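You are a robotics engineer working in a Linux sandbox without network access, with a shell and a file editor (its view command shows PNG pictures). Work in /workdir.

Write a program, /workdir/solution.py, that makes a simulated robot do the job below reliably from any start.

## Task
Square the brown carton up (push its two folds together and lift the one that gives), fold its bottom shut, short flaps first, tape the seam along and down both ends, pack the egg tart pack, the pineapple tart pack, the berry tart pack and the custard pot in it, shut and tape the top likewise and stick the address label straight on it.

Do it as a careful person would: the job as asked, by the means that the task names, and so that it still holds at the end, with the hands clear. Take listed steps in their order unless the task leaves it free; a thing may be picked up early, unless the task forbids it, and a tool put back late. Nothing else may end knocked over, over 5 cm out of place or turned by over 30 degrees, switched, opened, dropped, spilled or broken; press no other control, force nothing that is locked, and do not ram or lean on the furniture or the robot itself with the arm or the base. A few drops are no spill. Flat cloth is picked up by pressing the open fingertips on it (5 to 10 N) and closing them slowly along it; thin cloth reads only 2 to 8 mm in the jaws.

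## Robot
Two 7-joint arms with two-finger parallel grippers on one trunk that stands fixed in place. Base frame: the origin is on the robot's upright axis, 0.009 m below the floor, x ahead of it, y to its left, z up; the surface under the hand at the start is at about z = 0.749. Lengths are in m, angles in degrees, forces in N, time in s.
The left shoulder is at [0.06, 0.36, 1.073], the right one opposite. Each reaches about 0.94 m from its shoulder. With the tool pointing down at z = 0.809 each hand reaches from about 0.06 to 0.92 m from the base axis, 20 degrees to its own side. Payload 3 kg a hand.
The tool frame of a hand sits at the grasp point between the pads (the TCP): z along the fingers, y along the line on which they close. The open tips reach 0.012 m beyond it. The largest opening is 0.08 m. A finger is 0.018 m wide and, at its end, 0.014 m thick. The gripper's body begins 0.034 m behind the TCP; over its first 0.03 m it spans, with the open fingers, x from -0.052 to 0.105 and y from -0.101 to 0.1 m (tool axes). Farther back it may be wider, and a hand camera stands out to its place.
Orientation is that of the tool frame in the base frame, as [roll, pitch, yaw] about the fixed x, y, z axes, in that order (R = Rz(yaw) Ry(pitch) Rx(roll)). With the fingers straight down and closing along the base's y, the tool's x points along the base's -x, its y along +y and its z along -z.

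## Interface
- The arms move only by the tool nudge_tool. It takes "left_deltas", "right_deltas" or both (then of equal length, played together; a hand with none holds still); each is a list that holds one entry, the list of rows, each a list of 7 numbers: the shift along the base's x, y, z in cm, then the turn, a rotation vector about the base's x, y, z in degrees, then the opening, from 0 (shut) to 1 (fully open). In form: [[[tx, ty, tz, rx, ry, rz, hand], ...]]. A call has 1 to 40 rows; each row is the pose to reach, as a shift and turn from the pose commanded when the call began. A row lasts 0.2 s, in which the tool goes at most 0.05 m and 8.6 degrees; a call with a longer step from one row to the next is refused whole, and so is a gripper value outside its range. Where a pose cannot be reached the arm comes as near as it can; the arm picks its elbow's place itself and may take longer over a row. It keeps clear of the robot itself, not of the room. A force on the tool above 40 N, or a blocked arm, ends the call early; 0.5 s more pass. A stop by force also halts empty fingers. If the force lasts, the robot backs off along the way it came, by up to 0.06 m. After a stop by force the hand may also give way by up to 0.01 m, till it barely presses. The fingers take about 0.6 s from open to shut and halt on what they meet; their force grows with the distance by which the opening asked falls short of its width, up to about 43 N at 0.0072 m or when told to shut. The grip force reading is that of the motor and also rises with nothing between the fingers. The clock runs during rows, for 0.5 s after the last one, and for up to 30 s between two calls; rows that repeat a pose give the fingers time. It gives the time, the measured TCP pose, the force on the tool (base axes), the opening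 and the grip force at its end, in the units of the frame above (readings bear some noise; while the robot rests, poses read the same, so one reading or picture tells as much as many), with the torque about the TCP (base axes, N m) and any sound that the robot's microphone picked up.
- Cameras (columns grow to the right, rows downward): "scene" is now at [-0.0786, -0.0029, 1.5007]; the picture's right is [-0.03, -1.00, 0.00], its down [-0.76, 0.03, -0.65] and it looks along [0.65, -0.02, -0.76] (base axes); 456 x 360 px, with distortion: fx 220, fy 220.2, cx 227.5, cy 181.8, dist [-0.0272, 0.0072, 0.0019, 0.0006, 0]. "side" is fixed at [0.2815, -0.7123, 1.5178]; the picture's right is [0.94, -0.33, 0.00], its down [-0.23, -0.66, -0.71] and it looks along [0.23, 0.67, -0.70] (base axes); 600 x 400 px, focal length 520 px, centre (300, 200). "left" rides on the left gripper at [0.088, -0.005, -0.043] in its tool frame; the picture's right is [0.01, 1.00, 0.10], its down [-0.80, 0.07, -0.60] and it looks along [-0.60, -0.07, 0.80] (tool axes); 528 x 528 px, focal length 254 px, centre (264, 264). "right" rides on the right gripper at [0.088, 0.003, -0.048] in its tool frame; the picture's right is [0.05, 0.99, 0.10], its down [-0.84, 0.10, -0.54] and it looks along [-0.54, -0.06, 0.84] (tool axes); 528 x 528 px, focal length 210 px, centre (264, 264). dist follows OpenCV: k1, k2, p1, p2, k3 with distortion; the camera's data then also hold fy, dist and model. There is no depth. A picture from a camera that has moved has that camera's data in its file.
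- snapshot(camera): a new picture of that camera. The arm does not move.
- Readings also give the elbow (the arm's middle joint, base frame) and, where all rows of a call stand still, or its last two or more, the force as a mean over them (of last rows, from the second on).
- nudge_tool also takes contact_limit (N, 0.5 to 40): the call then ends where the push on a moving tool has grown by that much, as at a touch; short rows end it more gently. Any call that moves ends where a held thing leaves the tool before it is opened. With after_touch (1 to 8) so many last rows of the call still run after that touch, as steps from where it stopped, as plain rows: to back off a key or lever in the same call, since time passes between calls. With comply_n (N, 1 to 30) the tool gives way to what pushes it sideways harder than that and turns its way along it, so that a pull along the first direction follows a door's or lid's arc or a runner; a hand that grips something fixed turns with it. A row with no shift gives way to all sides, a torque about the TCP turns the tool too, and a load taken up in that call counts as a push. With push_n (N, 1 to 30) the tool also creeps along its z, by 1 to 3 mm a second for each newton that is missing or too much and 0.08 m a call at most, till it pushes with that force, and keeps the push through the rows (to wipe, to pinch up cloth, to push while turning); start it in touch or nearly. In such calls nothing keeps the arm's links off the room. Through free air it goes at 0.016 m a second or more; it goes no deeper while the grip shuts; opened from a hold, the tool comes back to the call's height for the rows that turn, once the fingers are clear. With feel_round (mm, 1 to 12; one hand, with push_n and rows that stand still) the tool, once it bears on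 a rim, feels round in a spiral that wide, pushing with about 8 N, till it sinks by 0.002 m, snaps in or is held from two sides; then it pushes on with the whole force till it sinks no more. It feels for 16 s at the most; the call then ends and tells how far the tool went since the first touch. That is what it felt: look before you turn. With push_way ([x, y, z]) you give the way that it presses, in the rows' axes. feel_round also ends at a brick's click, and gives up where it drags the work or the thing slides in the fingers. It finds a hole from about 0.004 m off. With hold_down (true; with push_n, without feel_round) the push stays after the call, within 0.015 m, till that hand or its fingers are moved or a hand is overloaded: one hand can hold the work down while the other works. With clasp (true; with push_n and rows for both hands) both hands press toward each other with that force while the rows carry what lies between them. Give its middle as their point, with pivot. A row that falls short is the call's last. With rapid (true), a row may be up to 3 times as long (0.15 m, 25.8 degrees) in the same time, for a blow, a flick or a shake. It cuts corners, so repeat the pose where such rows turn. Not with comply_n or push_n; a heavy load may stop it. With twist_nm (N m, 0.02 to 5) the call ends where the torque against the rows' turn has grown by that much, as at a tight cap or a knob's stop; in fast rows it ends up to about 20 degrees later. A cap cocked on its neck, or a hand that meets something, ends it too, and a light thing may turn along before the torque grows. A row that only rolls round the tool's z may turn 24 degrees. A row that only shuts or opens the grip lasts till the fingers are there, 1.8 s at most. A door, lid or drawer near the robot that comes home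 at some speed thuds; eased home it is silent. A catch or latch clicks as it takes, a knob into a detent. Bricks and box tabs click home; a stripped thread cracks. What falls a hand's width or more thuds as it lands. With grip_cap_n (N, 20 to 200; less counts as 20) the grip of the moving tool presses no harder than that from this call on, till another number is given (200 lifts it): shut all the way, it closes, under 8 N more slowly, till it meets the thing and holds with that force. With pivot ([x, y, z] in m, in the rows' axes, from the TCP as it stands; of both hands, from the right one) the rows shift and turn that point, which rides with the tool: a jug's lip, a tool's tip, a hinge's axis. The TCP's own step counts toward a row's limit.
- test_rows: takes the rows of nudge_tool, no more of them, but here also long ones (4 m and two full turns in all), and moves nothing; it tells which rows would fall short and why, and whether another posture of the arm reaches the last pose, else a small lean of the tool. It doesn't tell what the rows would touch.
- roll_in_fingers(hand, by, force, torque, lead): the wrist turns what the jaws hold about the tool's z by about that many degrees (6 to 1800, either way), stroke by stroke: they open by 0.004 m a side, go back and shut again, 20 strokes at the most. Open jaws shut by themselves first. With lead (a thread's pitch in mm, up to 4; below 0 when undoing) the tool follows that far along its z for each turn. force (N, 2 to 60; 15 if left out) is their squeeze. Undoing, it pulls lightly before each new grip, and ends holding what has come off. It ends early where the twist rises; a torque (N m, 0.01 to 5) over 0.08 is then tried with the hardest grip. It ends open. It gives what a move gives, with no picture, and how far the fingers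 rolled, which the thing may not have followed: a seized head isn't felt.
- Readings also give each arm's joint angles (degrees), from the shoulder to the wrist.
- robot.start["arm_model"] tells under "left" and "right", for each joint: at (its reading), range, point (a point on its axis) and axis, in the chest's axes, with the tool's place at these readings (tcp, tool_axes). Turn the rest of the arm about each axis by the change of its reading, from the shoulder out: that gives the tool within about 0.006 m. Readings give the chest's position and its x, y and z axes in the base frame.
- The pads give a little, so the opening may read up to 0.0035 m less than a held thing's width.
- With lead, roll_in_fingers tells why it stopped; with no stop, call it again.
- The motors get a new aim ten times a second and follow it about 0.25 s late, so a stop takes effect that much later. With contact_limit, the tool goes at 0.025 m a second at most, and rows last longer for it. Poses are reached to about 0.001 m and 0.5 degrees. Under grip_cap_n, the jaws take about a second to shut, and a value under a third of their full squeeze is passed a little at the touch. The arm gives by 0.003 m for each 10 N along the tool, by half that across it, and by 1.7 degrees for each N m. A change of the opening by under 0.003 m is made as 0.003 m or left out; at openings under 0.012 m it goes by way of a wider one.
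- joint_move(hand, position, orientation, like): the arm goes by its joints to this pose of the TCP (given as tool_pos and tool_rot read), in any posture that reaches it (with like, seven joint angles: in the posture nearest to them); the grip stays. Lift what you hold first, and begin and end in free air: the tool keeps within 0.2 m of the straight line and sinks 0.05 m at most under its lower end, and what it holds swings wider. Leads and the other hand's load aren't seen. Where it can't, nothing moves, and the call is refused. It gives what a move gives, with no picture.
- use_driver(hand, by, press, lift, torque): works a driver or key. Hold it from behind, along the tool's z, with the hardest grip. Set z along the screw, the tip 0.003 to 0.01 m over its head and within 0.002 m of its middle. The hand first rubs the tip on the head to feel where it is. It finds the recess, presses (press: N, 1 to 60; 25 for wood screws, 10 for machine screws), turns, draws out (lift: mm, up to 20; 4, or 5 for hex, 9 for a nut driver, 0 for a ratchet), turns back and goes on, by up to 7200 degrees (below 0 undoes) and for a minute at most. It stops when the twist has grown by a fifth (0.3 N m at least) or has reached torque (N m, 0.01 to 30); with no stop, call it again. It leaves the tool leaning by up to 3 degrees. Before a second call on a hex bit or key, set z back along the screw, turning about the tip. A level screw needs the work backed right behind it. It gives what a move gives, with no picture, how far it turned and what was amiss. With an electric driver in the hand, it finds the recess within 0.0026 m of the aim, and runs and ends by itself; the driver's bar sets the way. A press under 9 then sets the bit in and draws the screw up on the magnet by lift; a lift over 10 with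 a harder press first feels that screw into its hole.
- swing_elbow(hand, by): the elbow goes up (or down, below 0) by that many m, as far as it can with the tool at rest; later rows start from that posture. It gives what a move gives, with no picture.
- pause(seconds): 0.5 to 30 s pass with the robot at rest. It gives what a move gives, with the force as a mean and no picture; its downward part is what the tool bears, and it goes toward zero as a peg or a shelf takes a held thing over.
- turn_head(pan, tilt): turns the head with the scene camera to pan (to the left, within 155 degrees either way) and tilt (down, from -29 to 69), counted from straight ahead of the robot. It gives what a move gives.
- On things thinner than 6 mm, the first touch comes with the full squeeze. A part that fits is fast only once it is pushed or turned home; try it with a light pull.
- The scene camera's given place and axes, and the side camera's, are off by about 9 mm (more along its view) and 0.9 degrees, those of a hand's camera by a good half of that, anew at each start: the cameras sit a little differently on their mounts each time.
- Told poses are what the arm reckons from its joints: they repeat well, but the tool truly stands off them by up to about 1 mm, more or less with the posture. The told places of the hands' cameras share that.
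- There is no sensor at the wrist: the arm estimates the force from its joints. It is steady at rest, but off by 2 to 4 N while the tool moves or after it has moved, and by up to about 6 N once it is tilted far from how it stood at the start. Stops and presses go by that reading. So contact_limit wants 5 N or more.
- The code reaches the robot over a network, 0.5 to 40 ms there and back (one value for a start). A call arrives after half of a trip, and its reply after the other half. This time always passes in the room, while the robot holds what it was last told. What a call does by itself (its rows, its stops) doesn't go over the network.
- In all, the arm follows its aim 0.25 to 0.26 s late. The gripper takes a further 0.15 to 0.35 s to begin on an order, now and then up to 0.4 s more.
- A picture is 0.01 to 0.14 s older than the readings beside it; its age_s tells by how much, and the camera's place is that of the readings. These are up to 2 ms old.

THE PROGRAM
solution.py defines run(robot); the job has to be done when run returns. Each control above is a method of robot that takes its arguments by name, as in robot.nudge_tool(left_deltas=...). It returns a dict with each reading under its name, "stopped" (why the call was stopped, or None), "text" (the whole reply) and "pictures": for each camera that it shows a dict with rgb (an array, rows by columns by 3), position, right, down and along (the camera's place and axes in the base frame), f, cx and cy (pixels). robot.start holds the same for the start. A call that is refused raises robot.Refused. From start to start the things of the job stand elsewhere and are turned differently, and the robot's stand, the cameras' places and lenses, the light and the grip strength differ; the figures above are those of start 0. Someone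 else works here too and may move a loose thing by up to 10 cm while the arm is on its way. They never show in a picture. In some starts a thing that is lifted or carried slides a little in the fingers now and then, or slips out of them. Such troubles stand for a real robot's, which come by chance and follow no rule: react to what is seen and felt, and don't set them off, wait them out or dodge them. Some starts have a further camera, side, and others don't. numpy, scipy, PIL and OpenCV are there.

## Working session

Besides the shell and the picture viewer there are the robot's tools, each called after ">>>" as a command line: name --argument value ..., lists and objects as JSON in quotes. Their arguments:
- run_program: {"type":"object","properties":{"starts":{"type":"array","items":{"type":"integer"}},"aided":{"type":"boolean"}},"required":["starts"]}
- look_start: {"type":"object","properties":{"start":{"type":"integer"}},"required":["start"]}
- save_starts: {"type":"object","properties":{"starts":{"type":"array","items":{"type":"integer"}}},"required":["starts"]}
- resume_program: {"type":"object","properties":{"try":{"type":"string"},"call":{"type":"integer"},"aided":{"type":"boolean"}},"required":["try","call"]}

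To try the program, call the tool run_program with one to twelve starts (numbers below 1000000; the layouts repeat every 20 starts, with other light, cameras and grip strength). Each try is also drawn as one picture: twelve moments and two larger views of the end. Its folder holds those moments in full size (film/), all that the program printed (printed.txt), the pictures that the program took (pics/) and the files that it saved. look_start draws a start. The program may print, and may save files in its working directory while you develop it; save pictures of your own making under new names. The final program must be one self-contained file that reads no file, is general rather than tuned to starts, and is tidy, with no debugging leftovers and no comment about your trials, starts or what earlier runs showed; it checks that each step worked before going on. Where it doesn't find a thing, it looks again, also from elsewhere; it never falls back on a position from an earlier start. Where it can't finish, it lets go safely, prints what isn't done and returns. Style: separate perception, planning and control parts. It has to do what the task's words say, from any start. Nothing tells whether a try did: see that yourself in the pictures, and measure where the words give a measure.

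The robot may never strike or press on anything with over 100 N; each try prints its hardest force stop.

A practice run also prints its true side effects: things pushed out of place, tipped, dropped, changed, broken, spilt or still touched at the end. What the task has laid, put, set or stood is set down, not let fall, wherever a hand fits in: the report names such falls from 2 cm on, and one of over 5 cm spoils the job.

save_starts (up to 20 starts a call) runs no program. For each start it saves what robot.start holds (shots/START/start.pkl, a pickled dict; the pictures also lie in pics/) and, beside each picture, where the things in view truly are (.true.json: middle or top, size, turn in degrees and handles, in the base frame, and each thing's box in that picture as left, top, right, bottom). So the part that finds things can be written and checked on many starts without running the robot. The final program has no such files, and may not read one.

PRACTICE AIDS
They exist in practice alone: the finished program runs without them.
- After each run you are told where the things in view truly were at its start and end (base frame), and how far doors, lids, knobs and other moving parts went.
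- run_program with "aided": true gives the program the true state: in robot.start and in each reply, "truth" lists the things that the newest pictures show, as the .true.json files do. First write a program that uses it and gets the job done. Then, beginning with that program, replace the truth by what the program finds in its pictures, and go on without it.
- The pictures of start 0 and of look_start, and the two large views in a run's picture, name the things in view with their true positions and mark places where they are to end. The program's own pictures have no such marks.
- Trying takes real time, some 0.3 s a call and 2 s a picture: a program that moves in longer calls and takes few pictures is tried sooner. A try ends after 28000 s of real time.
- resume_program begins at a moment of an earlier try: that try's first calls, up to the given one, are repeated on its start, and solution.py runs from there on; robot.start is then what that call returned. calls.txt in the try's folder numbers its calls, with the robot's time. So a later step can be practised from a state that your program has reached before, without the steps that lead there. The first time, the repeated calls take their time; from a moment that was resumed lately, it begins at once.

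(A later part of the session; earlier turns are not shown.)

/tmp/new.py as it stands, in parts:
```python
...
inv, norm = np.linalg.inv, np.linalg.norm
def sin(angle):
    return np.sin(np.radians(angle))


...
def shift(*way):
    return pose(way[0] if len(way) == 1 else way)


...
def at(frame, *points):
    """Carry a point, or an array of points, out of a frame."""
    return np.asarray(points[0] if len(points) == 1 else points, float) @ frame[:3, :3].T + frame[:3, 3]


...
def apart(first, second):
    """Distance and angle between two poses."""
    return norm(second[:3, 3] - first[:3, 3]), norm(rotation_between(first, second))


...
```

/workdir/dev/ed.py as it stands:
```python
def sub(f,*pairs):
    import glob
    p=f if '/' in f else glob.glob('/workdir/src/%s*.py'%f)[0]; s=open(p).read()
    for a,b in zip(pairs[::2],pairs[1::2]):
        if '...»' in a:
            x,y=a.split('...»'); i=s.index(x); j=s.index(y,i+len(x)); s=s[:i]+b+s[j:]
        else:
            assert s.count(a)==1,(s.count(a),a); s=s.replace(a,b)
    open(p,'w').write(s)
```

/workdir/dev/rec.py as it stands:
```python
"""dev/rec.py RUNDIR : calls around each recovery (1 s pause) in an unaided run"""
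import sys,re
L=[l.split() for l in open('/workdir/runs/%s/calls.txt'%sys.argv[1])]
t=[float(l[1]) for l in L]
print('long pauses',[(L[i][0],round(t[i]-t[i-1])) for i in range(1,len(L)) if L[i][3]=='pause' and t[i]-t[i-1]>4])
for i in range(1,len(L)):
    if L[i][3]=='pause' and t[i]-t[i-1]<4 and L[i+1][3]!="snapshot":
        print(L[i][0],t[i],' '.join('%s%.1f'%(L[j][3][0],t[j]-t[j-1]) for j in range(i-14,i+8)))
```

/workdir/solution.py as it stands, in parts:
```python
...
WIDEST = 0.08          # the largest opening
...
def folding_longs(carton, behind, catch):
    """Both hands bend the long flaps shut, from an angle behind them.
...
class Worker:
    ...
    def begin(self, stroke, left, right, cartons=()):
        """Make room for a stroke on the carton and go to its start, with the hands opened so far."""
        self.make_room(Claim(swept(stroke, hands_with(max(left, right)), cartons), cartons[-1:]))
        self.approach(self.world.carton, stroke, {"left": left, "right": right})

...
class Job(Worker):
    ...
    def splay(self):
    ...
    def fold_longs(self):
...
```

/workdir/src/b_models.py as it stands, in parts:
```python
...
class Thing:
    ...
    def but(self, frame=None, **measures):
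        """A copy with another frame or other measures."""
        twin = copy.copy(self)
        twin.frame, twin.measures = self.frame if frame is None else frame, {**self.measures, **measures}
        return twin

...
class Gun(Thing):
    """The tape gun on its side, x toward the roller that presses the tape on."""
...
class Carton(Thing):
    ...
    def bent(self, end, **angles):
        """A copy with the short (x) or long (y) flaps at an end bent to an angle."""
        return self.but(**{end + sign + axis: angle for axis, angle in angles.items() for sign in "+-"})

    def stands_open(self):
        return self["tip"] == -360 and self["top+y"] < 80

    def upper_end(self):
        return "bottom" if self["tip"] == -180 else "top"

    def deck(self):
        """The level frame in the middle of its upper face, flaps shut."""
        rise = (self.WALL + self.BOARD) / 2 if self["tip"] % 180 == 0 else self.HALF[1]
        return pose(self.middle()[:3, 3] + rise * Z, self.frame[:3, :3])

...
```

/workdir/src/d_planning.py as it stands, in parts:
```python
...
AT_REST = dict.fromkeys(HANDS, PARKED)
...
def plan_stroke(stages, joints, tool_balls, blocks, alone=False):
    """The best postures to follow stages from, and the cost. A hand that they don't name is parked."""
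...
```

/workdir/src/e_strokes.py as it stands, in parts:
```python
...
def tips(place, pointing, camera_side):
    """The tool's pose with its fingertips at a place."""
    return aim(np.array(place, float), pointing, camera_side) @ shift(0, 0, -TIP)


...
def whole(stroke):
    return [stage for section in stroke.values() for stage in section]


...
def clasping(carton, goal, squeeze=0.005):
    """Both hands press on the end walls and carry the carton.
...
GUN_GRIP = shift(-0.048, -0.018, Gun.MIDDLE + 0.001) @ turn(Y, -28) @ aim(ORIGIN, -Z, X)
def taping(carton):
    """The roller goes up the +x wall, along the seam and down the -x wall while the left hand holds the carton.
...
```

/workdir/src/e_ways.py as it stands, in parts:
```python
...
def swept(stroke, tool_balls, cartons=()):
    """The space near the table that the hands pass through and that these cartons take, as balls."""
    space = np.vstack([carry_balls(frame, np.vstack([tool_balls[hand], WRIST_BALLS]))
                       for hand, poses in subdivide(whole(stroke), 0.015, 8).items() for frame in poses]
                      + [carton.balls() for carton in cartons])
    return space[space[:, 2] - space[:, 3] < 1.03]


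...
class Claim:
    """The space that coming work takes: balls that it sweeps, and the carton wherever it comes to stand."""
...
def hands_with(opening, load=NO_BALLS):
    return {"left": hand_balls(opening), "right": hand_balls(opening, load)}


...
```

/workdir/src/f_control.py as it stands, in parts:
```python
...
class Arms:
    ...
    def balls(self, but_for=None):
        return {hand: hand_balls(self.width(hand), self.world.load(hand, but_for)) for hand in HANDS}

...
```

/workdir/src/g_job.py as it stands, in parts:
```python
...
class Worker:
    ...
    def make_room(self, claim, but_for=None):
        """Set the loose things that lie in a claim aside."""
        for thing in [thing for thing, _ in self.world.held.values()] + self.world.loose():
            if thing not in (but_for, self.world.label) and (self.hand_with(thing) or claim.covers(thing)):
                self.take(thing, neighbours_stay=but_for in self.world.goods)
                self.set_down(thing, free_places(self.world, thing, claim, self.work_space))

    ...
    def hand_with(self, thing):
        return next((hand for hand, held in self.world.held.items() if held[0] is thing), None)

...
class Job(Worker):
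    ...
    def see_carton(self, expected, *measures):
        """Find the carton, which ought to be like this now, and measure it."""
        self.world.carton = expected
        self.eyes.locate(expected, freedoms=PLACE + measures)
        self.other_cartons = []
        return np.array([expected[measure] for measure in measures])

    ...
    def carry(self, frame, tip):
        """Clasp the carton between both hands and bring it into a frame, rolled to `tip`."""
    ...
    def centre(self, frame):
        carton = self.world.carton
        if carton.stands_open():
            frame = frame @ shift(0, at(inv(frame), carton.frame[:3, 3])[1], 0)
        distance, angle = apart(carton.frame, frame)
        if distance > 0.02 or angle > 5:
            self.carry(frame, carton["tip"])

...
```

```bash
cd /workdir/dev; python3 - <<'E'
from ed import sub
sub('e_strokes',
'''    With `catch`, the right hand holds both short flaps down until the first long flap lies over them.
''','''    With `catch`, the right hand holds both short flaps down until the first long flap lies over them. It comes
    down on the side of the steeper one, whose edge is higher and further out.
''',
'''        over, *down = (carton.deck() @ tips((s, -0.045, height), -Z, -Y)
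                       for s, height in ((0, 0.09), (-0.012, 0.045), (0, 0.02), (0, -0.004)))
''','''        sway = 2 * carton.FLAP * (sin(carton["top-x"]) - sin(carton["top+x"]))
        over, *down = (carton.deck() @ tips((s, -0.045, height), -Z, -Y)
                       for s, height in ((0, 0.09), (sway, 0.042), (0, 0.022), (0, -0.004)))
''')
sub('g_job',
'''    def centre(self, frame):
        carton = self.world.carton
        if carton.stands_open():
            frame = frame @ shift(0, at(inv(frame), carton.frame[:3, 3])[1], 0)
        distance, angle = apart(carton.frame, frame)
        if distance > 0.02 or angle > 5:
            self.carry(frame, carton["tip"])
''','''    def centre(self, frame, closely=False):
        """Bring the carton to a frame. Standing open, it is only shoved lengthwise, and only if the hands get at it."""
        carton = self.world.carton
        if carton.stands_open():
            frame = frame @ shift(0, at(inv(frame), carton.frame[:3, 3])[1], 0)
        if any(np.greater(apart(carton.frame, frame), (0.006, 2) if closely else (0.02, 5))):
            if not carton.stands_open() or strain(clasping(carton, carton.but(frame)), hands_with(0.06), self.world.fixed) < 0.9:
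                self.carry(frame, carton["tip"])
''',
'''        self.see_carton(carton.bent(carton.upper_end(), x=0.58 * min(angles.values())))
        unbent = [world.carton.but(**{carton.upper_end() + side: 0}) for side in ("+x", "-x")]
''','''        sprung_back = {carton.upper_end() + side: 0.58 * angles[end] for end, side in ((-1, "-x"), (1, "+x"))}
        self.see_carton(carton.but(**sprung_back))
        unbent = [world.carton.but(**{flap: 0}) for flap in sprung_back]
''',
'''        self.centre(self.work_place)
        arms, world, carton = self.arms, self.world, self.world.carton
        stroke = taping(carton)
        if not self.hand_with(world.gun):
            self.make_room(Claim(swept(stroke, hands_with(0.068, Gun().but(inv(GUN_GRIP)).balls()))), world.gun)
''','''        arms, world, with_gun = self.arms, self.world, hands_with(0.068, Gun().but(inv(GUN_GRIP)).balls())
        self.centre(self.work_place, closely=strain(taping(world.carton), with_gun, world.fixed) > 0.88)
        carton = world.carton
        stroke = taping(carton)
        if not self.hand_with(world.gun):
            self.make_room(Claim(swept(stroke, with_gun)), world.gun)
''')
sub('e_ways',
'''def difficulty(stroke, tool_balls, obstacles, cartons=()):
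    """How hard a stroke is to reach, and to keep clear of the obstacles on the table (under 1 is feasible)."""
''','''def strain(stroke, tool_balls, obstacles):
    """How hard a stroke is to reach (under 1 is feasible)."""
    return plan_stroke(whole(stroke), AT_REST, tool_balls, obstacles)[1]


def difficulty(stroke, tool_balls, obstacles, cartons=()):
    """The same, or how hard it is to keep clear of the obstacles on the table."""
''',
'max(tightness, plan_stroke(whole(stroke), AT_REST, tool_balls, obstacles)[1])','max(tightness, strain(stroke, tool_balls, obstacles))')
E
python3 rec.py 101_start52004 | cut -c1-200; cat ../runs/101_start52004/printed.txt | cut -c1-200; ls ../runs/101_start52004/pics | grep png | tail -70 | tr '\n' ' '
```

```text
long pauses [('69', 6), ('181', 8), ('204', 6)]
230 405.4 j2.8 j2.0 j2.0 j1.0 p1.0 s0.0 n3.7 p1.0 s0.0 n2.8 p1.0 s0.0 n1.5 n1.8 p1.5 j1.7 j2.3 j2.7 n1.5 p1.0 s0.0 s0.0
278 468.5 n1.8 j3.5 j1.8 j2.6 j1.4 j1.5 j1.5 j1.5 p1.0 s0.0 s0.0 s0.0 n4.1 n1.5 p1.5 n1.7 j1.8 j2.2 j2.4 j1.6 j2.5 n1.7
313 507.0 s0.0 j2.5 j1.8 j1.6 p1.0 s0.0 s0.1 j3.3 j1.7 j2.4 p1.0 s0.0 s0.0 s0.0 p2.8 j2.8 j2.1 p1.0 s0.0 s0.0 s0.0 p1.1
343 538.8 s0.0 j3.3 j2.6 j1.7 p1.0 s0.0 s0.0 j3.3 j1.9 j2.4 p1.0 s0.0 s0.0 s0.0 p2.7 p1.5 j2.1 j1.9 p1.0 s0.0 s0.0 s0.0
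344 540.3 j3.3 j2.6 j1.7 p1.0 s0.0 s0.0 j3.3 j1.9 j2.4 p1.0 s0.0 s0.0 s0.0 p2.7 p1.5 j2.1 j1.9 p1.0 s0.0 s0.0 s0.0 p1.2
374 569.6 s0.0 j2.5 j2.5 j1.7 p1.0 s0.0 s0.1 j3.3 j1.7 j1.6 p1.0 s0.0 s0.1 s0.0 p2.7 j2.1 j1.9 p1.0 s0.0 s0.0 s0.0 p1.1
404 597.6 s0.1 j2.6 j1.8 j1.7 p1.0 s0.0 s0.0 j3.4 j1.8 j1.7 p1.0 s0.0 s0.0 s0.0 p2.7 j2.1 j1.9 p1.0 s0.0 s0.0 s0.1 p1.1
Trouble: a move was cut short (stopped in row 5 (right hand): the held thing left the tool; the commanded pose is now the measured one).
Trouble: a move was cut short (stopped in row 4 (right hand): the held thing left the tool; the commanded pose is now the measured one).
Trouble: the tape gun is not to be seen.
Trouble: the tape gun is not to be seen.
Trouble: no hand can get at the tape gun.
Trouble: the tape gun is not to be seen.
Trouble: the tape gun is not to be seen.
Trouble: the tape gun is not to be seen.
Not done: tape the bottom; lay the carton on its side; stand the carton up; spread the top flaps; pack item 1 of 4; pack item 2 of 4; pack item 3 of 4; pack item 4 of 4; fold the short flaps at the to
318_right.png 319_left.png 320_scene.png 322_left.png 323_right.png 324_scene.png 328_right.png 329_left.png 330_scene.png 335_right.png 336_scene.png 341_right.png 342_left.png 343_scene.png 348_right.png 349_left.png 350_scene.png 352_left.png 353_right.png 354_scene.png 358_right.png 359_left.png 360_scene.png 365_right.png 366_scene.png 371_right.png 372_left.png 373_scene.png 379_right.png 380_left.png 381_scene.png 383_left.png 384_right.png 385_scene.png 389_right.png 390_left.png 391_scene.png 396_right.png 397_scene.png 402_right.png 403_left.png 404_scene.png 409_right.png 410_left.png 411_scene.png 413_left.png 414_right.png 415_scene.png 419_right.png 420_left.png 421_scene.png 426_right.png 427_scene.png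 432_right.png 433_left.png 434_scene.png 439_right.png 440_left.png 441_scene.png 443_left.png 444_right.png 445_scene.png 449_right.png 450_left.png 451_scene.png 456_right.png 457_scene.png 462_right.png 463_left.png 464_scene.png 
```

```bash
cd /workdir; ls runs/101_start52004/pics | grep png | sed -n '/^23/,/^31/p' | tr '\n' ' '; echo; sed -n 228,280p runs/101_start52004/calls.txt | awk '{printf "%s:%s:%s ",$1,$2,substr($4,1,1)}'; echo; dev/lg 087_start48 6 6 | cut -c1-200 | head -40; grep -n "left the tool" runs/*/log.txt | cut -c1-210
```

```text
228:402.1:n 229:403.9:n 230:405.4:p 231:407.1:j 232:409.4:j 233:412.1:j 234:413.6:n 235:414.6:p 236:414.6:s 237:414.6:s 238:414.6:s 239:415.8:p 240:415.8:s 241:415.8:s 242:415.8:s 243:417.4:j 244:419.5:j 245:420.5:p 246:420.5:s 247:420.5:s 248:420.5:s 249:422.4:n 250:425.0:j 251:427.6:j 252:429.8:j 253:432.1:j 254:433.1:p 255:433.1:s 256:436.8:n 257:437.8:p 258:437.8:s 259:440.6:n 260:441.6:p 261:441.6:s 262:443.1:n 263:444.8:n 264:446.6:n 265:450.1:j 266:451.9:j 267:454.5:j 268:455.9:j 269:457.4:j 270:458.9:j 271:460.4:j 272:461.4:p 273:461.4:s 274:461.4:s 275:461.4:s 276:465.5:n 277:467.0:n 278:468.5:p 279:470.2:n 280:472.0:j 
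== 6 tape the bottom @189 t324 (358s)
 still#195 tape gun 0.76 off 0 err -1.0,1.4,-0.1 
 .196 feel_way([near]) R[-2,0,2] w50.2 fbf52 rbf88 
 still#198 tape gun 0.48 off 1 err -1.0,1.4,-0.1 
 .199 expect(not touch(*[down],limit=10 R[-2,0,0] w50.2 fbf52 rbf88 
 still#201 tape gun 0.60 off 1 err -1.0,1.4,-0.1 
 .202 grip({hand: 0},grip_cap_n=200) R[-1,0,0] w22.0g31 fbf52 rbf88 
 .203 leave R[-2,-2,-3] w22.0g31 kbf52 fbf52 rbf88 
 reach cost 0.57
 still#219 carton 0.66 off 1 err -0.2,0.2,0.2 
 .220 hold L[2,1,6] w67.6 R[-2,-1,0] w0.0 kbf86 fbf87 !{'stopped': 'row 16 (right hand): the held thing left the tool','heard': 'thud,thud'}
!! Trouble: a move was cut short (stopped in row 16 (right hand): the held thing left the tool; the commanded pose is now the measured one).
 .222 withdraw(hand) L[2,1,-1] w68.0 kbf52 fbf52 lbf88 rbf88 
 .229 world.carton = eyes.locate(world.c L[1,1,-1] w79.8 R[0,0,1] w80.2 kbf52 fbf52 lbf88 rbf88 
 see#233 carton rls 0.80 moved 1 err -0.4,-0.2,0.3 
 see#243 tape gun rls 0.00 moved 0 err 0.4,28.0,-0.6 ! FAILED
 see#243 tape gun rls 0.00 0.11 0.10 0.06 moved 0 err 0.4,28.0,-0.6 ! FAILED
 see#249 tape gun rs 0.00 moved 0 err 0.4,28.0,-0.6 ! FAILED
 see#249 tape gun rs 0.00 0.05 0.19 0.12 moved 0 err 0.4,28.0,-0.6 ! FAILED
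 see#249 tape gun rs 0.00 0.26 0.17 0.19 moved 0 err 0.4,28.0,-0.6 ! FAILED
 see#256 tape gun rls 0.01 moved 0 err 0.4,28.0,-0.6 ! FAILED
 see#256 tape gun rls 0.01 moved 0 err 0.4,28.0,-0.6 ! FAILED
 see#256 tape gun rls 0.00 moved 0 err 0.4,28.0,-0.6 ! FAILED
!! Trouble: the tape gun is not to be seen.
 see#263 carton rls 0.82 moved 1 err -0.8,0.1,0.3 
 see#273 tape gun rls 0.00 moved 0 err 0.4,28.0,-0.6 ! FAILED
 see#273 tape gun rls 0.00 0.12 0.07 0.09 moved 0 err 0.4,28.0,-0.6 ! FAILED
 see#279 tape gun rs 0.00 moved 0 err 0.4,28.0,-0.6 ! FAILED
 see#279 tape gun rs 0.00 0.15 0.11 0.08 moved 0 err 0.4,28.0,-0.6 ! FAILED
 see#279 tape gun rs 0.00 0.12 0.21 0.07 moved 0 err 0.4,28.0,-0.6 ! FAILED
 see#286 tape gun rls 0.00 moved 0 err 0.4,28.0,-0.6 ! FAILED
 see#286 tape gun rls 0.00 moved 0 err 0.4,28.0,-0.6 ! FAILED
 see#286 tape gun rls 0.00 moved 0 err 0.4,28.0,-0.6 ! FAILED
!! Trouble: the tape gun is not to be seen.
!!! gave up 3 attempts have failed
runs/068_start13/log.txt:60:  .414 move([leave], 0.1) L[0, 0, 0] w39.6 ktf-50 ftf-50 !{'stopped': 'row 5 (left hand): the held thing left the tool'}
runs/068_start13/log.txt:61:!! Trouble: a move was cut short (stopped in row 5 (left hand): the held thing left the tool; the commanded pose is now the measured one).
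runs/069_start25/log.txt:21:  .68 reach(whole()) L[-1, -1, -1] w67.7 R[3, 0, 0] w0.0  !{'stopped': 'stopped (right hand): the held thing left the tool', 'stopped (right hand)': 'the held thing left the tool; th
runs/069_start25/log.txt:23:!! Trouble: the arm was stopped (stopped (right hand): the held thing left the tool; the commanded pose is now the measured one).
runs/070_start24/log.txt:9:  .50 move([leave], 0.1) R[1, 0, -1] w0.0  !{'stopped': 'row 5 (right hand): the held thing left the tool'}
runs/070_start24/log.txt:10:!! Trouble: a move was cut short (stopped in row 5 (right hand): the held thing left the tool; the commanded pose is now the measured one).
runs/070_start24/log.txt:239:  .460 grip({hand: thing[width] - SQUEEZE L[-1, 0, 1] w49.9g22 ftf-50 !{'stopped': 'row 2 (left hand): the held thing left the tool'}
runs/070_start24/log.txt:351:  .666 move([near], 0.1) R[1, 0, 0] w0.0  !{'stopped': 'row 5 (right hand): the held thing left the tool'}
runs/070_start24/log.txt:352:!! Trouble: a move was cut short (stopped in row 5 (right hand): the held thing left the tool; the commanded pose is now the measured one).
runs/070_start26/log.txt:148:  .299 move([tip], 0.1, turning=25) R[2, 2, 0] w0.0 ftf4 !{'stopped': 'row 26 (right hand): the held thing left the tool'}
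runs/070_start26/log.txt:149:!! Trouble: a move was cut short (stopped in row 26 (right hand): the held thing left the tool; the commanded pose is now the measured one).
runs/070_start28/log.txt:9:  .50 move([leave], 0.1) R[2, 0, 0] w0.0  !{'stopped': 'row 5 (right hand): the held thing left the tool'}
runs/070_start28/log.txt:10:!! Trouble: a move was cut short (stopped in row 5 (right hand): the held thing left the tool; the commanded pose is now the measured one).
runs/072_start28/log.txt:222:  .443 move([leave], 0.1) L[0, 0, 0] w56.1 ftf-50 !{'stopped': 'row 5 (left hand): the held thing left the tool'}
runs/072_start28/log.txt:223:!! Trouble: a move was cut short (stopped in row 5 (left hand): the held thing left the tool; the commanded pose is now the measured one).
runs/072_start31/log.txt:142:  .304 move([tip], 0.1, turning=25) R[0, 1, -1] w3.1 ftf5 !{'stopped': 'row 27 (right hand): the held thing left the tool'}
runs/072_start31/log.txt:143:!! Trouble: a move was cut short (stopped in row 27 (right hand): the held thing left the tool; the commanded pose is now the measured one).
runs/072_start35/log.txt:188:  .382 reach(whole()) L[2, 0, 0] w49.5 R[-2, 2, -1] w79.8 ftf-50 !{'stopped': 'stopped (left hand): the held thing left the tool', 'heard': 'thud', 'stopped (left hand)': 'the held 
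runs/072_start35/log.txt:189:!! Trouble: the arm was stopped (stopped (left hand): the held thing left the tool; the commanded pose is now the measured one).
runs/075_start31/log.txt:9:-350.0 [-0.  1. -1.] w0.0 (array([ -2.,  -7., -15.]), -4) stopped in row 3 (right hand): the held thing left the tool;
runs/078_start37/log.txt:23:  .73 move([leave], 0.1) L[0, -1, -1] w48.8  !{'stopped': 'row 4 (left hand): the held thing left the tool'}
runs/078_start37/log.txt:24:!! Trouble: a move was cut short (stopped in row 4 (left hand): the held thing left the tool; the commanded pose is now the measured one).
runs/079_start25/log.txt:210:  .418 move([leave], 0.1) R[1, -1, 2] w52.0  !{'stopped': 'row 4 (right hand): the held thing left the tool'}
runs/079_start25/log.txt:211:!! Trouble: a move was cut short (stopped in row 4 (right hand): the held thing left the tool; the commanded pose is now the measured one).
runs/080_start40/log.txt:58:  .135 feel_way([near]) L[-1, 1, 1] w55.6  !{'stopped': 'row 5 (left hand): the held thing left the tool'}
runs/080_start40/log.txt:59:!! Trouble: a move was cut short (stopped in row 5 (left hand): the held thing left the tool; the commanded pose is now the measured one).
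runs/080_start54/log.txt:255:  .508 move([leave], 0.1) L[0, 1, 0] w48.2 ftf-51 !{'stopped': 'row 5 (left hand): the held thing left the tool'}
runs/080_start54/log.txt:256:!! Trouble: a move was cut short (stopped in row 5 (left hand): the held thing left the tool; the commanded pose is now the measured one).
runs/084_start46/log.txt:182:  .350 move([leave], 0.1) R[-1, 0, -1] w0.0  !{'stopped': 'row 4 (right hand): the held thing left the tool'}
runs/084_start46/log.txt:183:!! Trouble: a move was cut short (stopped in row 4 (right hand): the held thing left the tool; the commanded pose is now the measured one).
runs/084_start62/log.txt:380:  .737 move([leave], 0.1) R[0, 1, 0] w0.0  !{'stopped': 'row 5 (right hand): the held thing left the tool'}
runs/084_start62/log.txt:381:!! Trouble: a move was cut short (stopped in row 5 (right hand): the held thing left the tool; the commanded pose is now the measured one).
runs/084_start79/log.txt:205:  .410 move([leave], 0.1) L[1, 0, 0] w45.9 ftf-49 !{'stopped': 'row 5 (left hand): the held thing left the tool'}
runs/084_start79/log.txt:206:!! Trouble: a move was cut short (stopped in row 5 (left hand): the held thing left the tool; the commanded pose is now the measured one).
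runs/087_start48/log.txt:88:  .220 move([hold], 0.05) L[2, 1, 6] w67.6 R[-2, -1, 0] w0.0 kbf86 fbf87 !{'stopped': 'row 16 (right hand): the held thing left the tool', 'heard': 'thud, thud'}
runs/087_start48/log.txt:89:!! Trouble: a move was cut short (stopped in row 16 (right hand): the held thing left the tool; the commanded pose is now the measured one).
runs/087_start49/log.txt:217:  .444 move([leave], 0.1) R[-2, 1, 1] w49.4 ktf-51 !{'stopped': 'row 5 (right hand): the held thing left the tool'}
runs/087_start49/log.txt:218:!! Trouble: a move was cut short (stopped in row 5 (right hand): the held thing left the tool; the commanded pose is now the measured one).
runs/087_start49/log.txt:229:  .475 move([leave], 0.1) R[-1, 1, 0] w50.0 ktf-51 !{'stopped': 'row 5 (right hand): the held thing left the tool'}
runs/087_start49/log.txt:230:!! Trouble: a move was cut short (stopped in row 5 (right hand): the held thing left the tool; the commanded pose is now the measured one).
runs/087_start52/log.txt:54:  .140 reach(whole()) L[0, -2, -1] w50.3 R[-1, -1, 0] w66.6  !{'stopped': 'stopped (left hand): the held thing left the tool', 'stopped (left hand)': 'the held thing left the tool; t
runs/087_start52/log.txt:55:!! Trouble: the arm was stopped (stopped (left hand): the held thing left the tool; the commanded pose is now the measured one).
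runs/087_start66/log.txt:129:  .263 move([leave], 0.1) R[-2, -1, -2] w0.0 fbf52 !{'stopped': 'row 5 (right hand): the held thing left the tool'}
runs/087_start66/log.txt:130:!! Trouble: a move was cut short (stopped in row 5 (right hand): the held thing left the tool; the commanded pose is now the measured one).
runs/087_start66/log.txt:141:  .293 move([leave], 0.1) R[-1, -2, -2] w0.0 fbf52 !{'stopped': 'row 5 (right hand): the held thing left the tool'}
runs/087_start66/log.txt:142:!! Trouble: a move was cut short (stopped in row 5 (right hand): the held thing left the tool; the commanded pose is now the measured one).
runs/087_start74/log.txt:250:  .481 move([leave], 0.1) L[0, 2, -3] w49.5 ftf-51 !{'stopped': 'row 5 (left hand): the held thing left the tool', 'heard': 'thud'}
runs/087_start74/log.txt:251:!! Trouble: a move was cut short (stopped in row 5 (left hand): the held thing left the tool; the commanded pose is now the measured one).
runs/090_start4444/log.txt:27:  .89 move([leave], 0.1) R[1, -1, 0] w54.6  !{'stopped': 'row 5 (right hand): the held thing left the tool'}
runs/090_start4444/log.txt:28:!! Trouble: a move was cut short (stopped in row 5 (right hand): the held thing left the tool; the commanded pose is now the measured one). 
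runs/090_start4444/log.txt:40:  .116 reach(whole()) L[-2, 0, 1] w80.1 R[-2, -1, 2] w54.2  !{'stopped': 'stopped (right hand): the held thing left the tool', 'heard': 'thud', 'stopped (right hand)': 'the held th
runs/090_start4444/log.txt:41:!! Trouble: the arm was stopped (stopped (right hand): the held thing left the tool; the commanded pose is now the measured one). 
runs/090_start7729/log.txt:235:  .459 move([leave], 0.1) R[1, 2, 1] w49.3 ktf-51 !{'stopped': 'row 5 (right hand): the held thing left the tool'}
runs/090_start7729/log.txt:236:!! Trouble: a move was cut short (stopped in row 5 (right hand): the held thing left the tool; the commanded pose is now the measured one). 
```

```bash
cd /workdir/dev; python3 - <<'E'
from ed import sub
sub('g_job',
'''    def fold_longs(self):
        self.centre(self.work_place)
        arms, carton, catch = self.arms, self.world.carton, bool(self.world.packed)
        end = carton.upper_end()
        stroke = folding_longs(carton, min(carton[end + "+y"], carton[end + "-y"]) - 12, catch)
        self.begin(stroke, 0, WIDEST * catch)
''','''    def fold_longs(self):
        if self.world.packed and abs(self.world.carton["top-y"]) < 30:    # left upright, it is in the right hand's way
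            self.splay()
        self.centre(self.work_place)
        arms, carton, catch = self.arms, self.world.carton, bool(self.world.packed)
        end = carton.upper_end()
        stroke = folding_longs(carton, min(carton[end + "+y"], carton[end + "-y"]) - 12, catch)
        self.begin(stroke, 0, WIDEST * catch)
        folded = carton.bent(end, x=85, y=52)
        self.other_cartons = [carton.bent(end, y=5), folded]
''',
'''self.see_carton(carton.bent(end, x=85, y=52), end + "+y", end + "-y")''','''self.see_carton(folded, end + "+y", end + "-y")''')
E
timeout 500 ./dr 38 48 52 44 | sed 's/ [0-9]*s / /g; s/ t[0-9]* .*//'; cat inject.py; ./go 0 99 "" 4
```

```text
087_start48 W[15. -0.] L[ 0. 10.]-74 T0,-74 |1 >tap |3 >tap |6 >tap |16 >tap |19 >tap
079_start38 W[  0. -60.] L[-15.  10.]-74 T0,-64 |1 >tap >egg COST0.81 |6 >tap |16 >tap |19 >tap
087_start44 W[ 15. -20.] L[ 0. 30.]-74 T0,-74 |1 >tap |2 >ber |3 >tap |6 >tap |7 >tap |16 >tap |19 >tap
087_start52 W[15. -0.] L[ 0. 30.]-64 T0,-64 |1 >tap |2 >ber >cus |6 >tap |16 >tap |19 >tap
import run as dev
from run import *
def arm(*marks):
    """raise a Trouble before the job line that contains each mark, in turn"""
    marks=list(marks); m0=Arms.try_move
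    def try_move(self,*a,**k):
        fr=[f for f in traceback.extract_stack() if 'g_job' in f.filename]
        if marks and fr and marks[0] in fr[-1].line: raise Trouble('injected before '+marks.pop(0))
        return m0(self,*a,**k)
    Arms.try_move=try_move
```

>>> run_program --starts '[58008,2468,44018,70018]' --aided true

```text
start 58008: the program ran to its end; ended at 1132 s after 693 calls; force stops 0; side effects: none; picture: runs/106_start58008/film.png
truly, at the start (base frame, m): brown carton middle [0.537, -0.008, 0.737], turned -125.0 degrees; egg tart pack middle [0.617, 0.232, 0.753], turned -75.0 degrees; brown carton inside top [0.501, 0.018, 0.818], turned -125.0 degrees; pineapple tart pack middle [0.512, 0.262, 0.753], turned -104.0 degrees; berry tart pack middle [0.413, 0.26, 0.753], turned -75.0 degrees; custard pot middle [0.754, 0.169, 0.765], turned -38.0 degrees; address label middle [0.806, -0.339, 0.81], turned -61.0 degrees; brown carton back top flap middle [0.52, -0.191, 0.746], turned to 0.0 degrees (shut 90.0, open 0.0); red tape gun middle [0.568, -0.302, 0.764], turned 23.0 degrees; brown carton front top flap middle [0.612, -0.06, 0.737], turned to 0.0 degrees (shut 90.0, open 0.0); brown carton back wall middle [0.445, -0.138, 0.746], turned to 178.0 degrees (shut 90.0, open 0.0); brown carton left top flap middle [0.632, -0.025, 0.743], turned to 0.0 degrees (shut 90.0, open 0.0); brown carton left wall middle [0.56, 0.025, 0.743], turned to 2.0 degrees (shut 90.0, open 0.0); brown carton back bottom flap middle [0.37, -0.086, 0.746], turned to 0.0 degrees (shut 90.0, open 0.0); brown carton front bottom flap middle [0.463, 0.045, 0.737], turned to 0.0 degrees (shut 90.0, open 0.0); folded white t-shirt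 middle [0.594, 0.505, 0.784], turned -95.0 degrees
truly, at the end (base frame, m): brown carton middle [0.59, 0.024, 0.787], turned -22.0 degrees; egg tart pack middle [0.49, -0.017, 0.76], turned 70.0 degrees; brown carton inside top [0.559, -0.051, 0.743], turned -22.0 degrees; pineapple tart pack middle [0.561, -0.049, 0.757], turned -112.0 degrees; berry tart pack middle [0.56, -0.049, 0.793], turned -112.0 degrees; custard pot middle [0.637, -0.081, 0.772], turned 73.0 degrees; address label middle [0.543, -0.085, 0.84], turned 68.0 degrees
truly, parts that move: brown carton back top flap turns from 90 (shut) to 0 (open) degrees: 0 at the start, -88.6 to 90.3 on the way, 90.2 at the end; brown carton front top flap turns from 90 (shut) to 0 (open) degrees: 0 at the start, -87.4 to 90.3 on the way, 90.2 at the end; brown carton back wall turns from 90 (shut) to 0 (open) degrees: 178 at the start, 45 to 178 on the way, 90.5 at the end; brown carton left top flap turns from 90 (shut) to 0 (open) degrees: 0 at the start, 0 to 119.2 on the way, 89.9 at the end; brown carton left wall turns from 90 (shut) to 0 (open) degrees: 2 at the start, 2 to 135 on the way, 89.5 at the end; brown carton back bottom flap turns from 90 (shut) to 0 (open) degrees: 0 at the start, 0 to 90.3 on the way, 90 at the end; brown carton front bottom flap turns from 90 (shut) to 0 (open) degrees: 0 at the start, 0 to 90.3 on the way, 90 at the end; brown carton left bottom flap turns from 90 (shut) to 0 (open) degrees: 0 at the start, 0 to 145.8 on the way, 89.7 at the end

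start 2468: the program ran to its end; ended at 1170 s after 729 calls; force stops 0; side effects: none; picture: runs/106_start2468/film.png
truly, at the start (base frame, m): brown carton middle [0.537, -0.008, 0.737], turned -125.0 degrees; egg tart pack middle [0.617, 0.232, 0.753], turned -75.0 degrees; brown carton inside top [0.501, 0.018, 0.818], turned -125.0 degrees; pineapple tart pack middle [0.512, 0.262, 0.753], turned -104.0 degrees; berry tart pack middle [0.413, 0.259, 0.753], turned -75.0 degrees; custard pot middle [0.754, 0.169, 0.765], turned -38.0 degrees; address label middle [0.806, -0.339, 0.81], turned -61.0 degrees; brown carton back top flap middle [0.52, -0.191, 0.746], turned to 0.0 degrees (shut 90.0, open 0.0); brown carton back wall middle [0.445, -0.138, 0.746], turned to 178.0 degrees (shut 90.0, open 0.0); brown carton front top flap middle [0.612, -0.06, 0.737], turned to 0.0 degrees (shut 90.0, open 0.0); brown carton left top flap middle [0.632, -0.025, 0.743], turned to 0.0 degrees (shut 90.0, open 0.0); red tape gun middle [0.568, -0.302, 0.764], turned 23.0 degrees; brown carton left wall middle [0.56, 0.025, 0.743], turned to 2.0 degrees (shut 90.0, open 0.0); brown carton back bottom flap middle [0.37, -0.086, 0.746], turned to 0.0 degrees (shut 90.0, open 0.0); folded white t-shirt middle [0.594, 0.505, 0.784], turned -95.0 degrees; brown carton left bottom flap middle [0.489, 0.075, 0.743], turned to 0.0 degrees (shut 90.0, open 0.0)
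truly, at the end (base frame, m): brown carton middle [0.592, 0.024, 0.787], turned -22.0 degrees; egg tart pack middle [0.491, -0.019, 0.76], turned 72.0 degrees; brown carton inside top [0.561, -0.051, 0.743], turned -22.0 degrees; pineapple tart pack middle [0.562, -0.048, 0.757], turned -112.0 degrees; berry tart pack middle [0.561, -0.049, 0.793], turned -112.0 degrees; custard pot middle [0.64, -0.081, 0.772], turned 123.0 degrees; address label middle [0.542, -0.086, 0.84], turned 71.0 degrees
truly, parts that move: brown carton back top flap turns from 90 (shut) to 0 (open) degrees: 0 at the start, -88.8 to 90.3 on the way, 90.2 at the end; brown carton back wall turns from 90 (shut) to 0 (open) degrees: 178 at the start, 45.1 to 178 on the way, 90.5 at the end; brown carton front top flap turns from 90 (shut) to 0 (open) degrees: 0 at the start, -88 to 90.3 on the way, 90.2 at the end; brown carton left top flap turns from 90 (shut) to 0 (open) degrees: 0 at the start, 0 to 118.5 on the way, 89.9 at the end; brown carton left wall turns from 90 (shut) to 0 (open) degrees: 2 at the start, 2 to 134.9 on the way, 89.5 at the end; brown carton back bottom flap turns from 90 (shut) to 0 (open) degrees: 0 at the start, 0 to 90.3 on the way, 90 at the end; brown carton left bottom flap turns from 90 (shut) to 0 (open) degrees: 0 at the start, 0 to 146 on the way, 89.7 at the end; brown carton front bottom flap turns from 90 (shut) to 0 (open) degrees: 0 at the start, 0 to 90.3 on the way, 90 at the end
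Trouble: the berry tart pack has been moved.

start 44018: the program ran to its end; ended at 1199 s after 754 calls; force stops 0; side effects: none; picture: runs/106_start44018/film.png
truly, at the start (base frame, m): brown carton middle [0.512, 0.053, 0.748], turned -96.0 degrees; egg tart pack middle [0.534, 0.258, 0.762], turned 99.0 degrees; brown carton inside top [0.468, 0.058, 0.83], turned -96.0 degrees; pineapple tart pack middle [0.444, 0.27, 0.762], turned -87.0 degrees; berry tart pack middle [0.342, 0.177, 0.762], turned 90.0 degrees; custard pot middle [0.607, 0.272, 0.774], turned -94.0 degrees; address label middle [0.73, -0.329, 0.822], turned -59.0 degrees; folded white t-shirt middle [0.506, 0.525, 0.795], turned -93.0 degrees; brown carton back bottom flap middle [0.406, -0.097, 0.758], turned to 0.0 degrees (shut 90.0, open 0.0); folded white t-shirt middle [0.518, 0.532, 0.775], turned -92.0 degrees; brown carton back wall middle [0.497, -0.106, 0.758], turned to 178.0 degrees (shut 90.0, open 0.0); folded white t-shirt middle [0.513, 0.523, 0.756], turned -95.0 degrees; brown carton front bottom flap middle [0.421, 0.062, 0.748], turned to 0.0 degrees (shut 90.0, open 0.0); brown carton left bottom flap middle [0.429, 0.102, 0.755], turned to 0.0 degrees (shut 90.0, open 0.0); brown carton left wall middle [0.516, 0.093, 0.755], turned to 2.0 degrees (shut 90.0, open 0.0); brown carton back top flap middle [0.587, -0.115, 0.758], turned to 0.0 degrees (shut 90.0, open 0.0)
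truly, at the end (base frame, m): brown carton middle [0.566, 0.054, 0.799], turned -35.0 degrees; egg tart pack middle [0.451, 0.036, 0.77], turned 58.0 degrees; brown carton inside top [0.519, -0.013, 0.754], turned -35.0 degrees; pineapple tart pack middle [0.592, -0.059, 0.77], turned -125.0 degrees; berry tart pack middle [0.52, -0.01, 0.766], turned 55.0 degrees; custard pot middle [0.518, -0.014, 0.809], turned -176.0 degrees; address label middle [0.497, -0.045, 0.852], turned 57.0 degrees; folded white t-shirt middle [0.506, 0.525, 0.795], turned -93.0 degrees
truly, parts that move: brown carton back bottom flap turns from 90 (shut) to 0 (open) degrees: 0 at the start, 0 to 90.3 on the way, 90 at the end; brown carton back wall turns from 90 (shut) to 0 (open) degrees: 178 at the start, 45 to 178 on the way, 90.4 at the end; brown carton front bottom flap turns from 90 (shut) to 0 (open) degrees: 0 at the start, 0 to 90.3 on the way, 90 at the end; brown carton left bottom flap turns from 90 (shut) to 0 (open) degrees: 0 at the start, 0 to 145.3 on the way, 89.7 at the end; brown carton left wall turns from 90 (shut) to 0 (open) degrees: 2 at the start, 2 to 135 on the way, 89.6 at the end; brown carton back top flap turns from 90 (shut) to 0 (open) degrees: 0 at the start, -87.6 to 90.1 on the way, 90 at the end; brown carton left top flap turns from 90 (shut) to 0 (open) degrees: 0 at the start, 0 to 118.1 on the way, 89.7 at the end; brown carton front top flap turns from 90 (shut) to 0 (open) degrees: 0 at the start, -86.6 to 90.1 on the way, 90 at the end

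start 70018: the program ran to its end; ended at 1267 s after 788 calls; force stops 0; side effects: none; picture: runs/106_start70018/film.png
truly, at the start (base frame, m): brown carton middle [0.512, 0.053, 0.748], turned -96.0 degrees; egg tart pack middle [0.534, 0.258, 0.762], turned 99.0 degrees; brown carton inside top [0.468, 0.058, 0.83], turned -96.0 degrees; pineapple tart pack middle [0.444, 0.27, 0.762], turned -87.0 degrees; berry tart pack middle [0.342, 0.177, 0.762], turned 90.0 degrees; custard pot middle [0.607, 0.272, 0.774], turned -94.0 degrees; address label middle [0.73, -0.329, 0.822], turned -59.0 degrees; brown carton back wall middle [0.497, -0.106, 0.758], turned to 178.0 degrees (shut 90.0, open 0.0); brown carton back top flap middle [0.587, -0.115, 0.758], turned to 0.0 degrees (shut 90.0, open 0.0); brown carton back bottom flap middle [0.406, -0.097, 0.758], turned to 0.0 degrees (shut 90.0, open 0.0); red tape gun middle [0.5, -0.314, 0.775], turned -18.0 degrees; brown carton front top flap middle [0.603, 0.044, 0.748], turned to 0.0 degrees (shut 90.0, open 0.0); brown carton left bottom flap middle [0.429, 0.102, 0.755], turned to 0.0 degrees (shut 90.0, open 0.0); brown carton left wall middle [0.516, 0.093, 0.755], turned to 2.0 degrees (shut 90.0, open 0.0); carton leaflet middle [0.781, 0.008, 0.879], turned -95.0 degrees; brown carton front bottom flap middle [0.421, 0.062, 0.748], turned to 0.0 degrees (shut 90.0, open 0.0)
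truly, at the end (base frame, m): brown carton middle [0.512, 0.025, 0.799], turned -23.0 degrees; egg tart pack middle [0.403, -0.014, 0.77], turned -111.0 degrees; brown carton inside top [0.481, -0.051, 0.754], turned -23.0 degrees; pineapple tart pack middle [0.563, -0.08, 0.77], turned -115.0 degrees; berry tart pack middle [0.483, -0.047, 0.766], turned 67.0 degrees; custard pot middle [0.481, -0.052, 0.809], turned -168.0 degrees; address label middle [0.469, -0.086, 0.851], turned -115.0 degrees; folded white t-shirt middle [0.506, 0.525, 0.795], turned -93.0 degrees
truly, parts that move: brown carton back wall turns from 90 (shut) to 0 (open) degrees: 178 at the start, 45 to 178 on the way, 90.4 at the end; brown carton back top flap turns from 90 (shut) to 0 (open) degrees: 0 at the start, -88.1 to 90.3 on the way, 90.2 at the end; brown carton back bottom flap turns from 90 (shut) to 0 (open) degrees: 0 at the start, 0 to 90.3 on the way, 90 at the end; brown carton front top flap turns from 90 (shut) to 0 (open) degrees: 0 at the start, -86.6 to 90.3 on the way, 90.2 at the end; brown carton left bottom flap turns from 90 (shut) to 0 (open) degrees: 0 at the start, 0 to 145.4 on the way, 89.7 at the end; brown carton left wall turns from 90 (shut) to 0 (open) degrees: 2 at the start, 2 to 135 on the way, 89.6 at the end; brown carton front bottom flap turns from 90 (shut) to 0 (open) degrees: 0 at the start, 0 to 90.3 on the way, 90 at the end; brown carton left top flap turns from 90 (shut) to 0 (open) degrees: 0 at the start, 0 to 119.4 on the way, 89.9 at the end
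```

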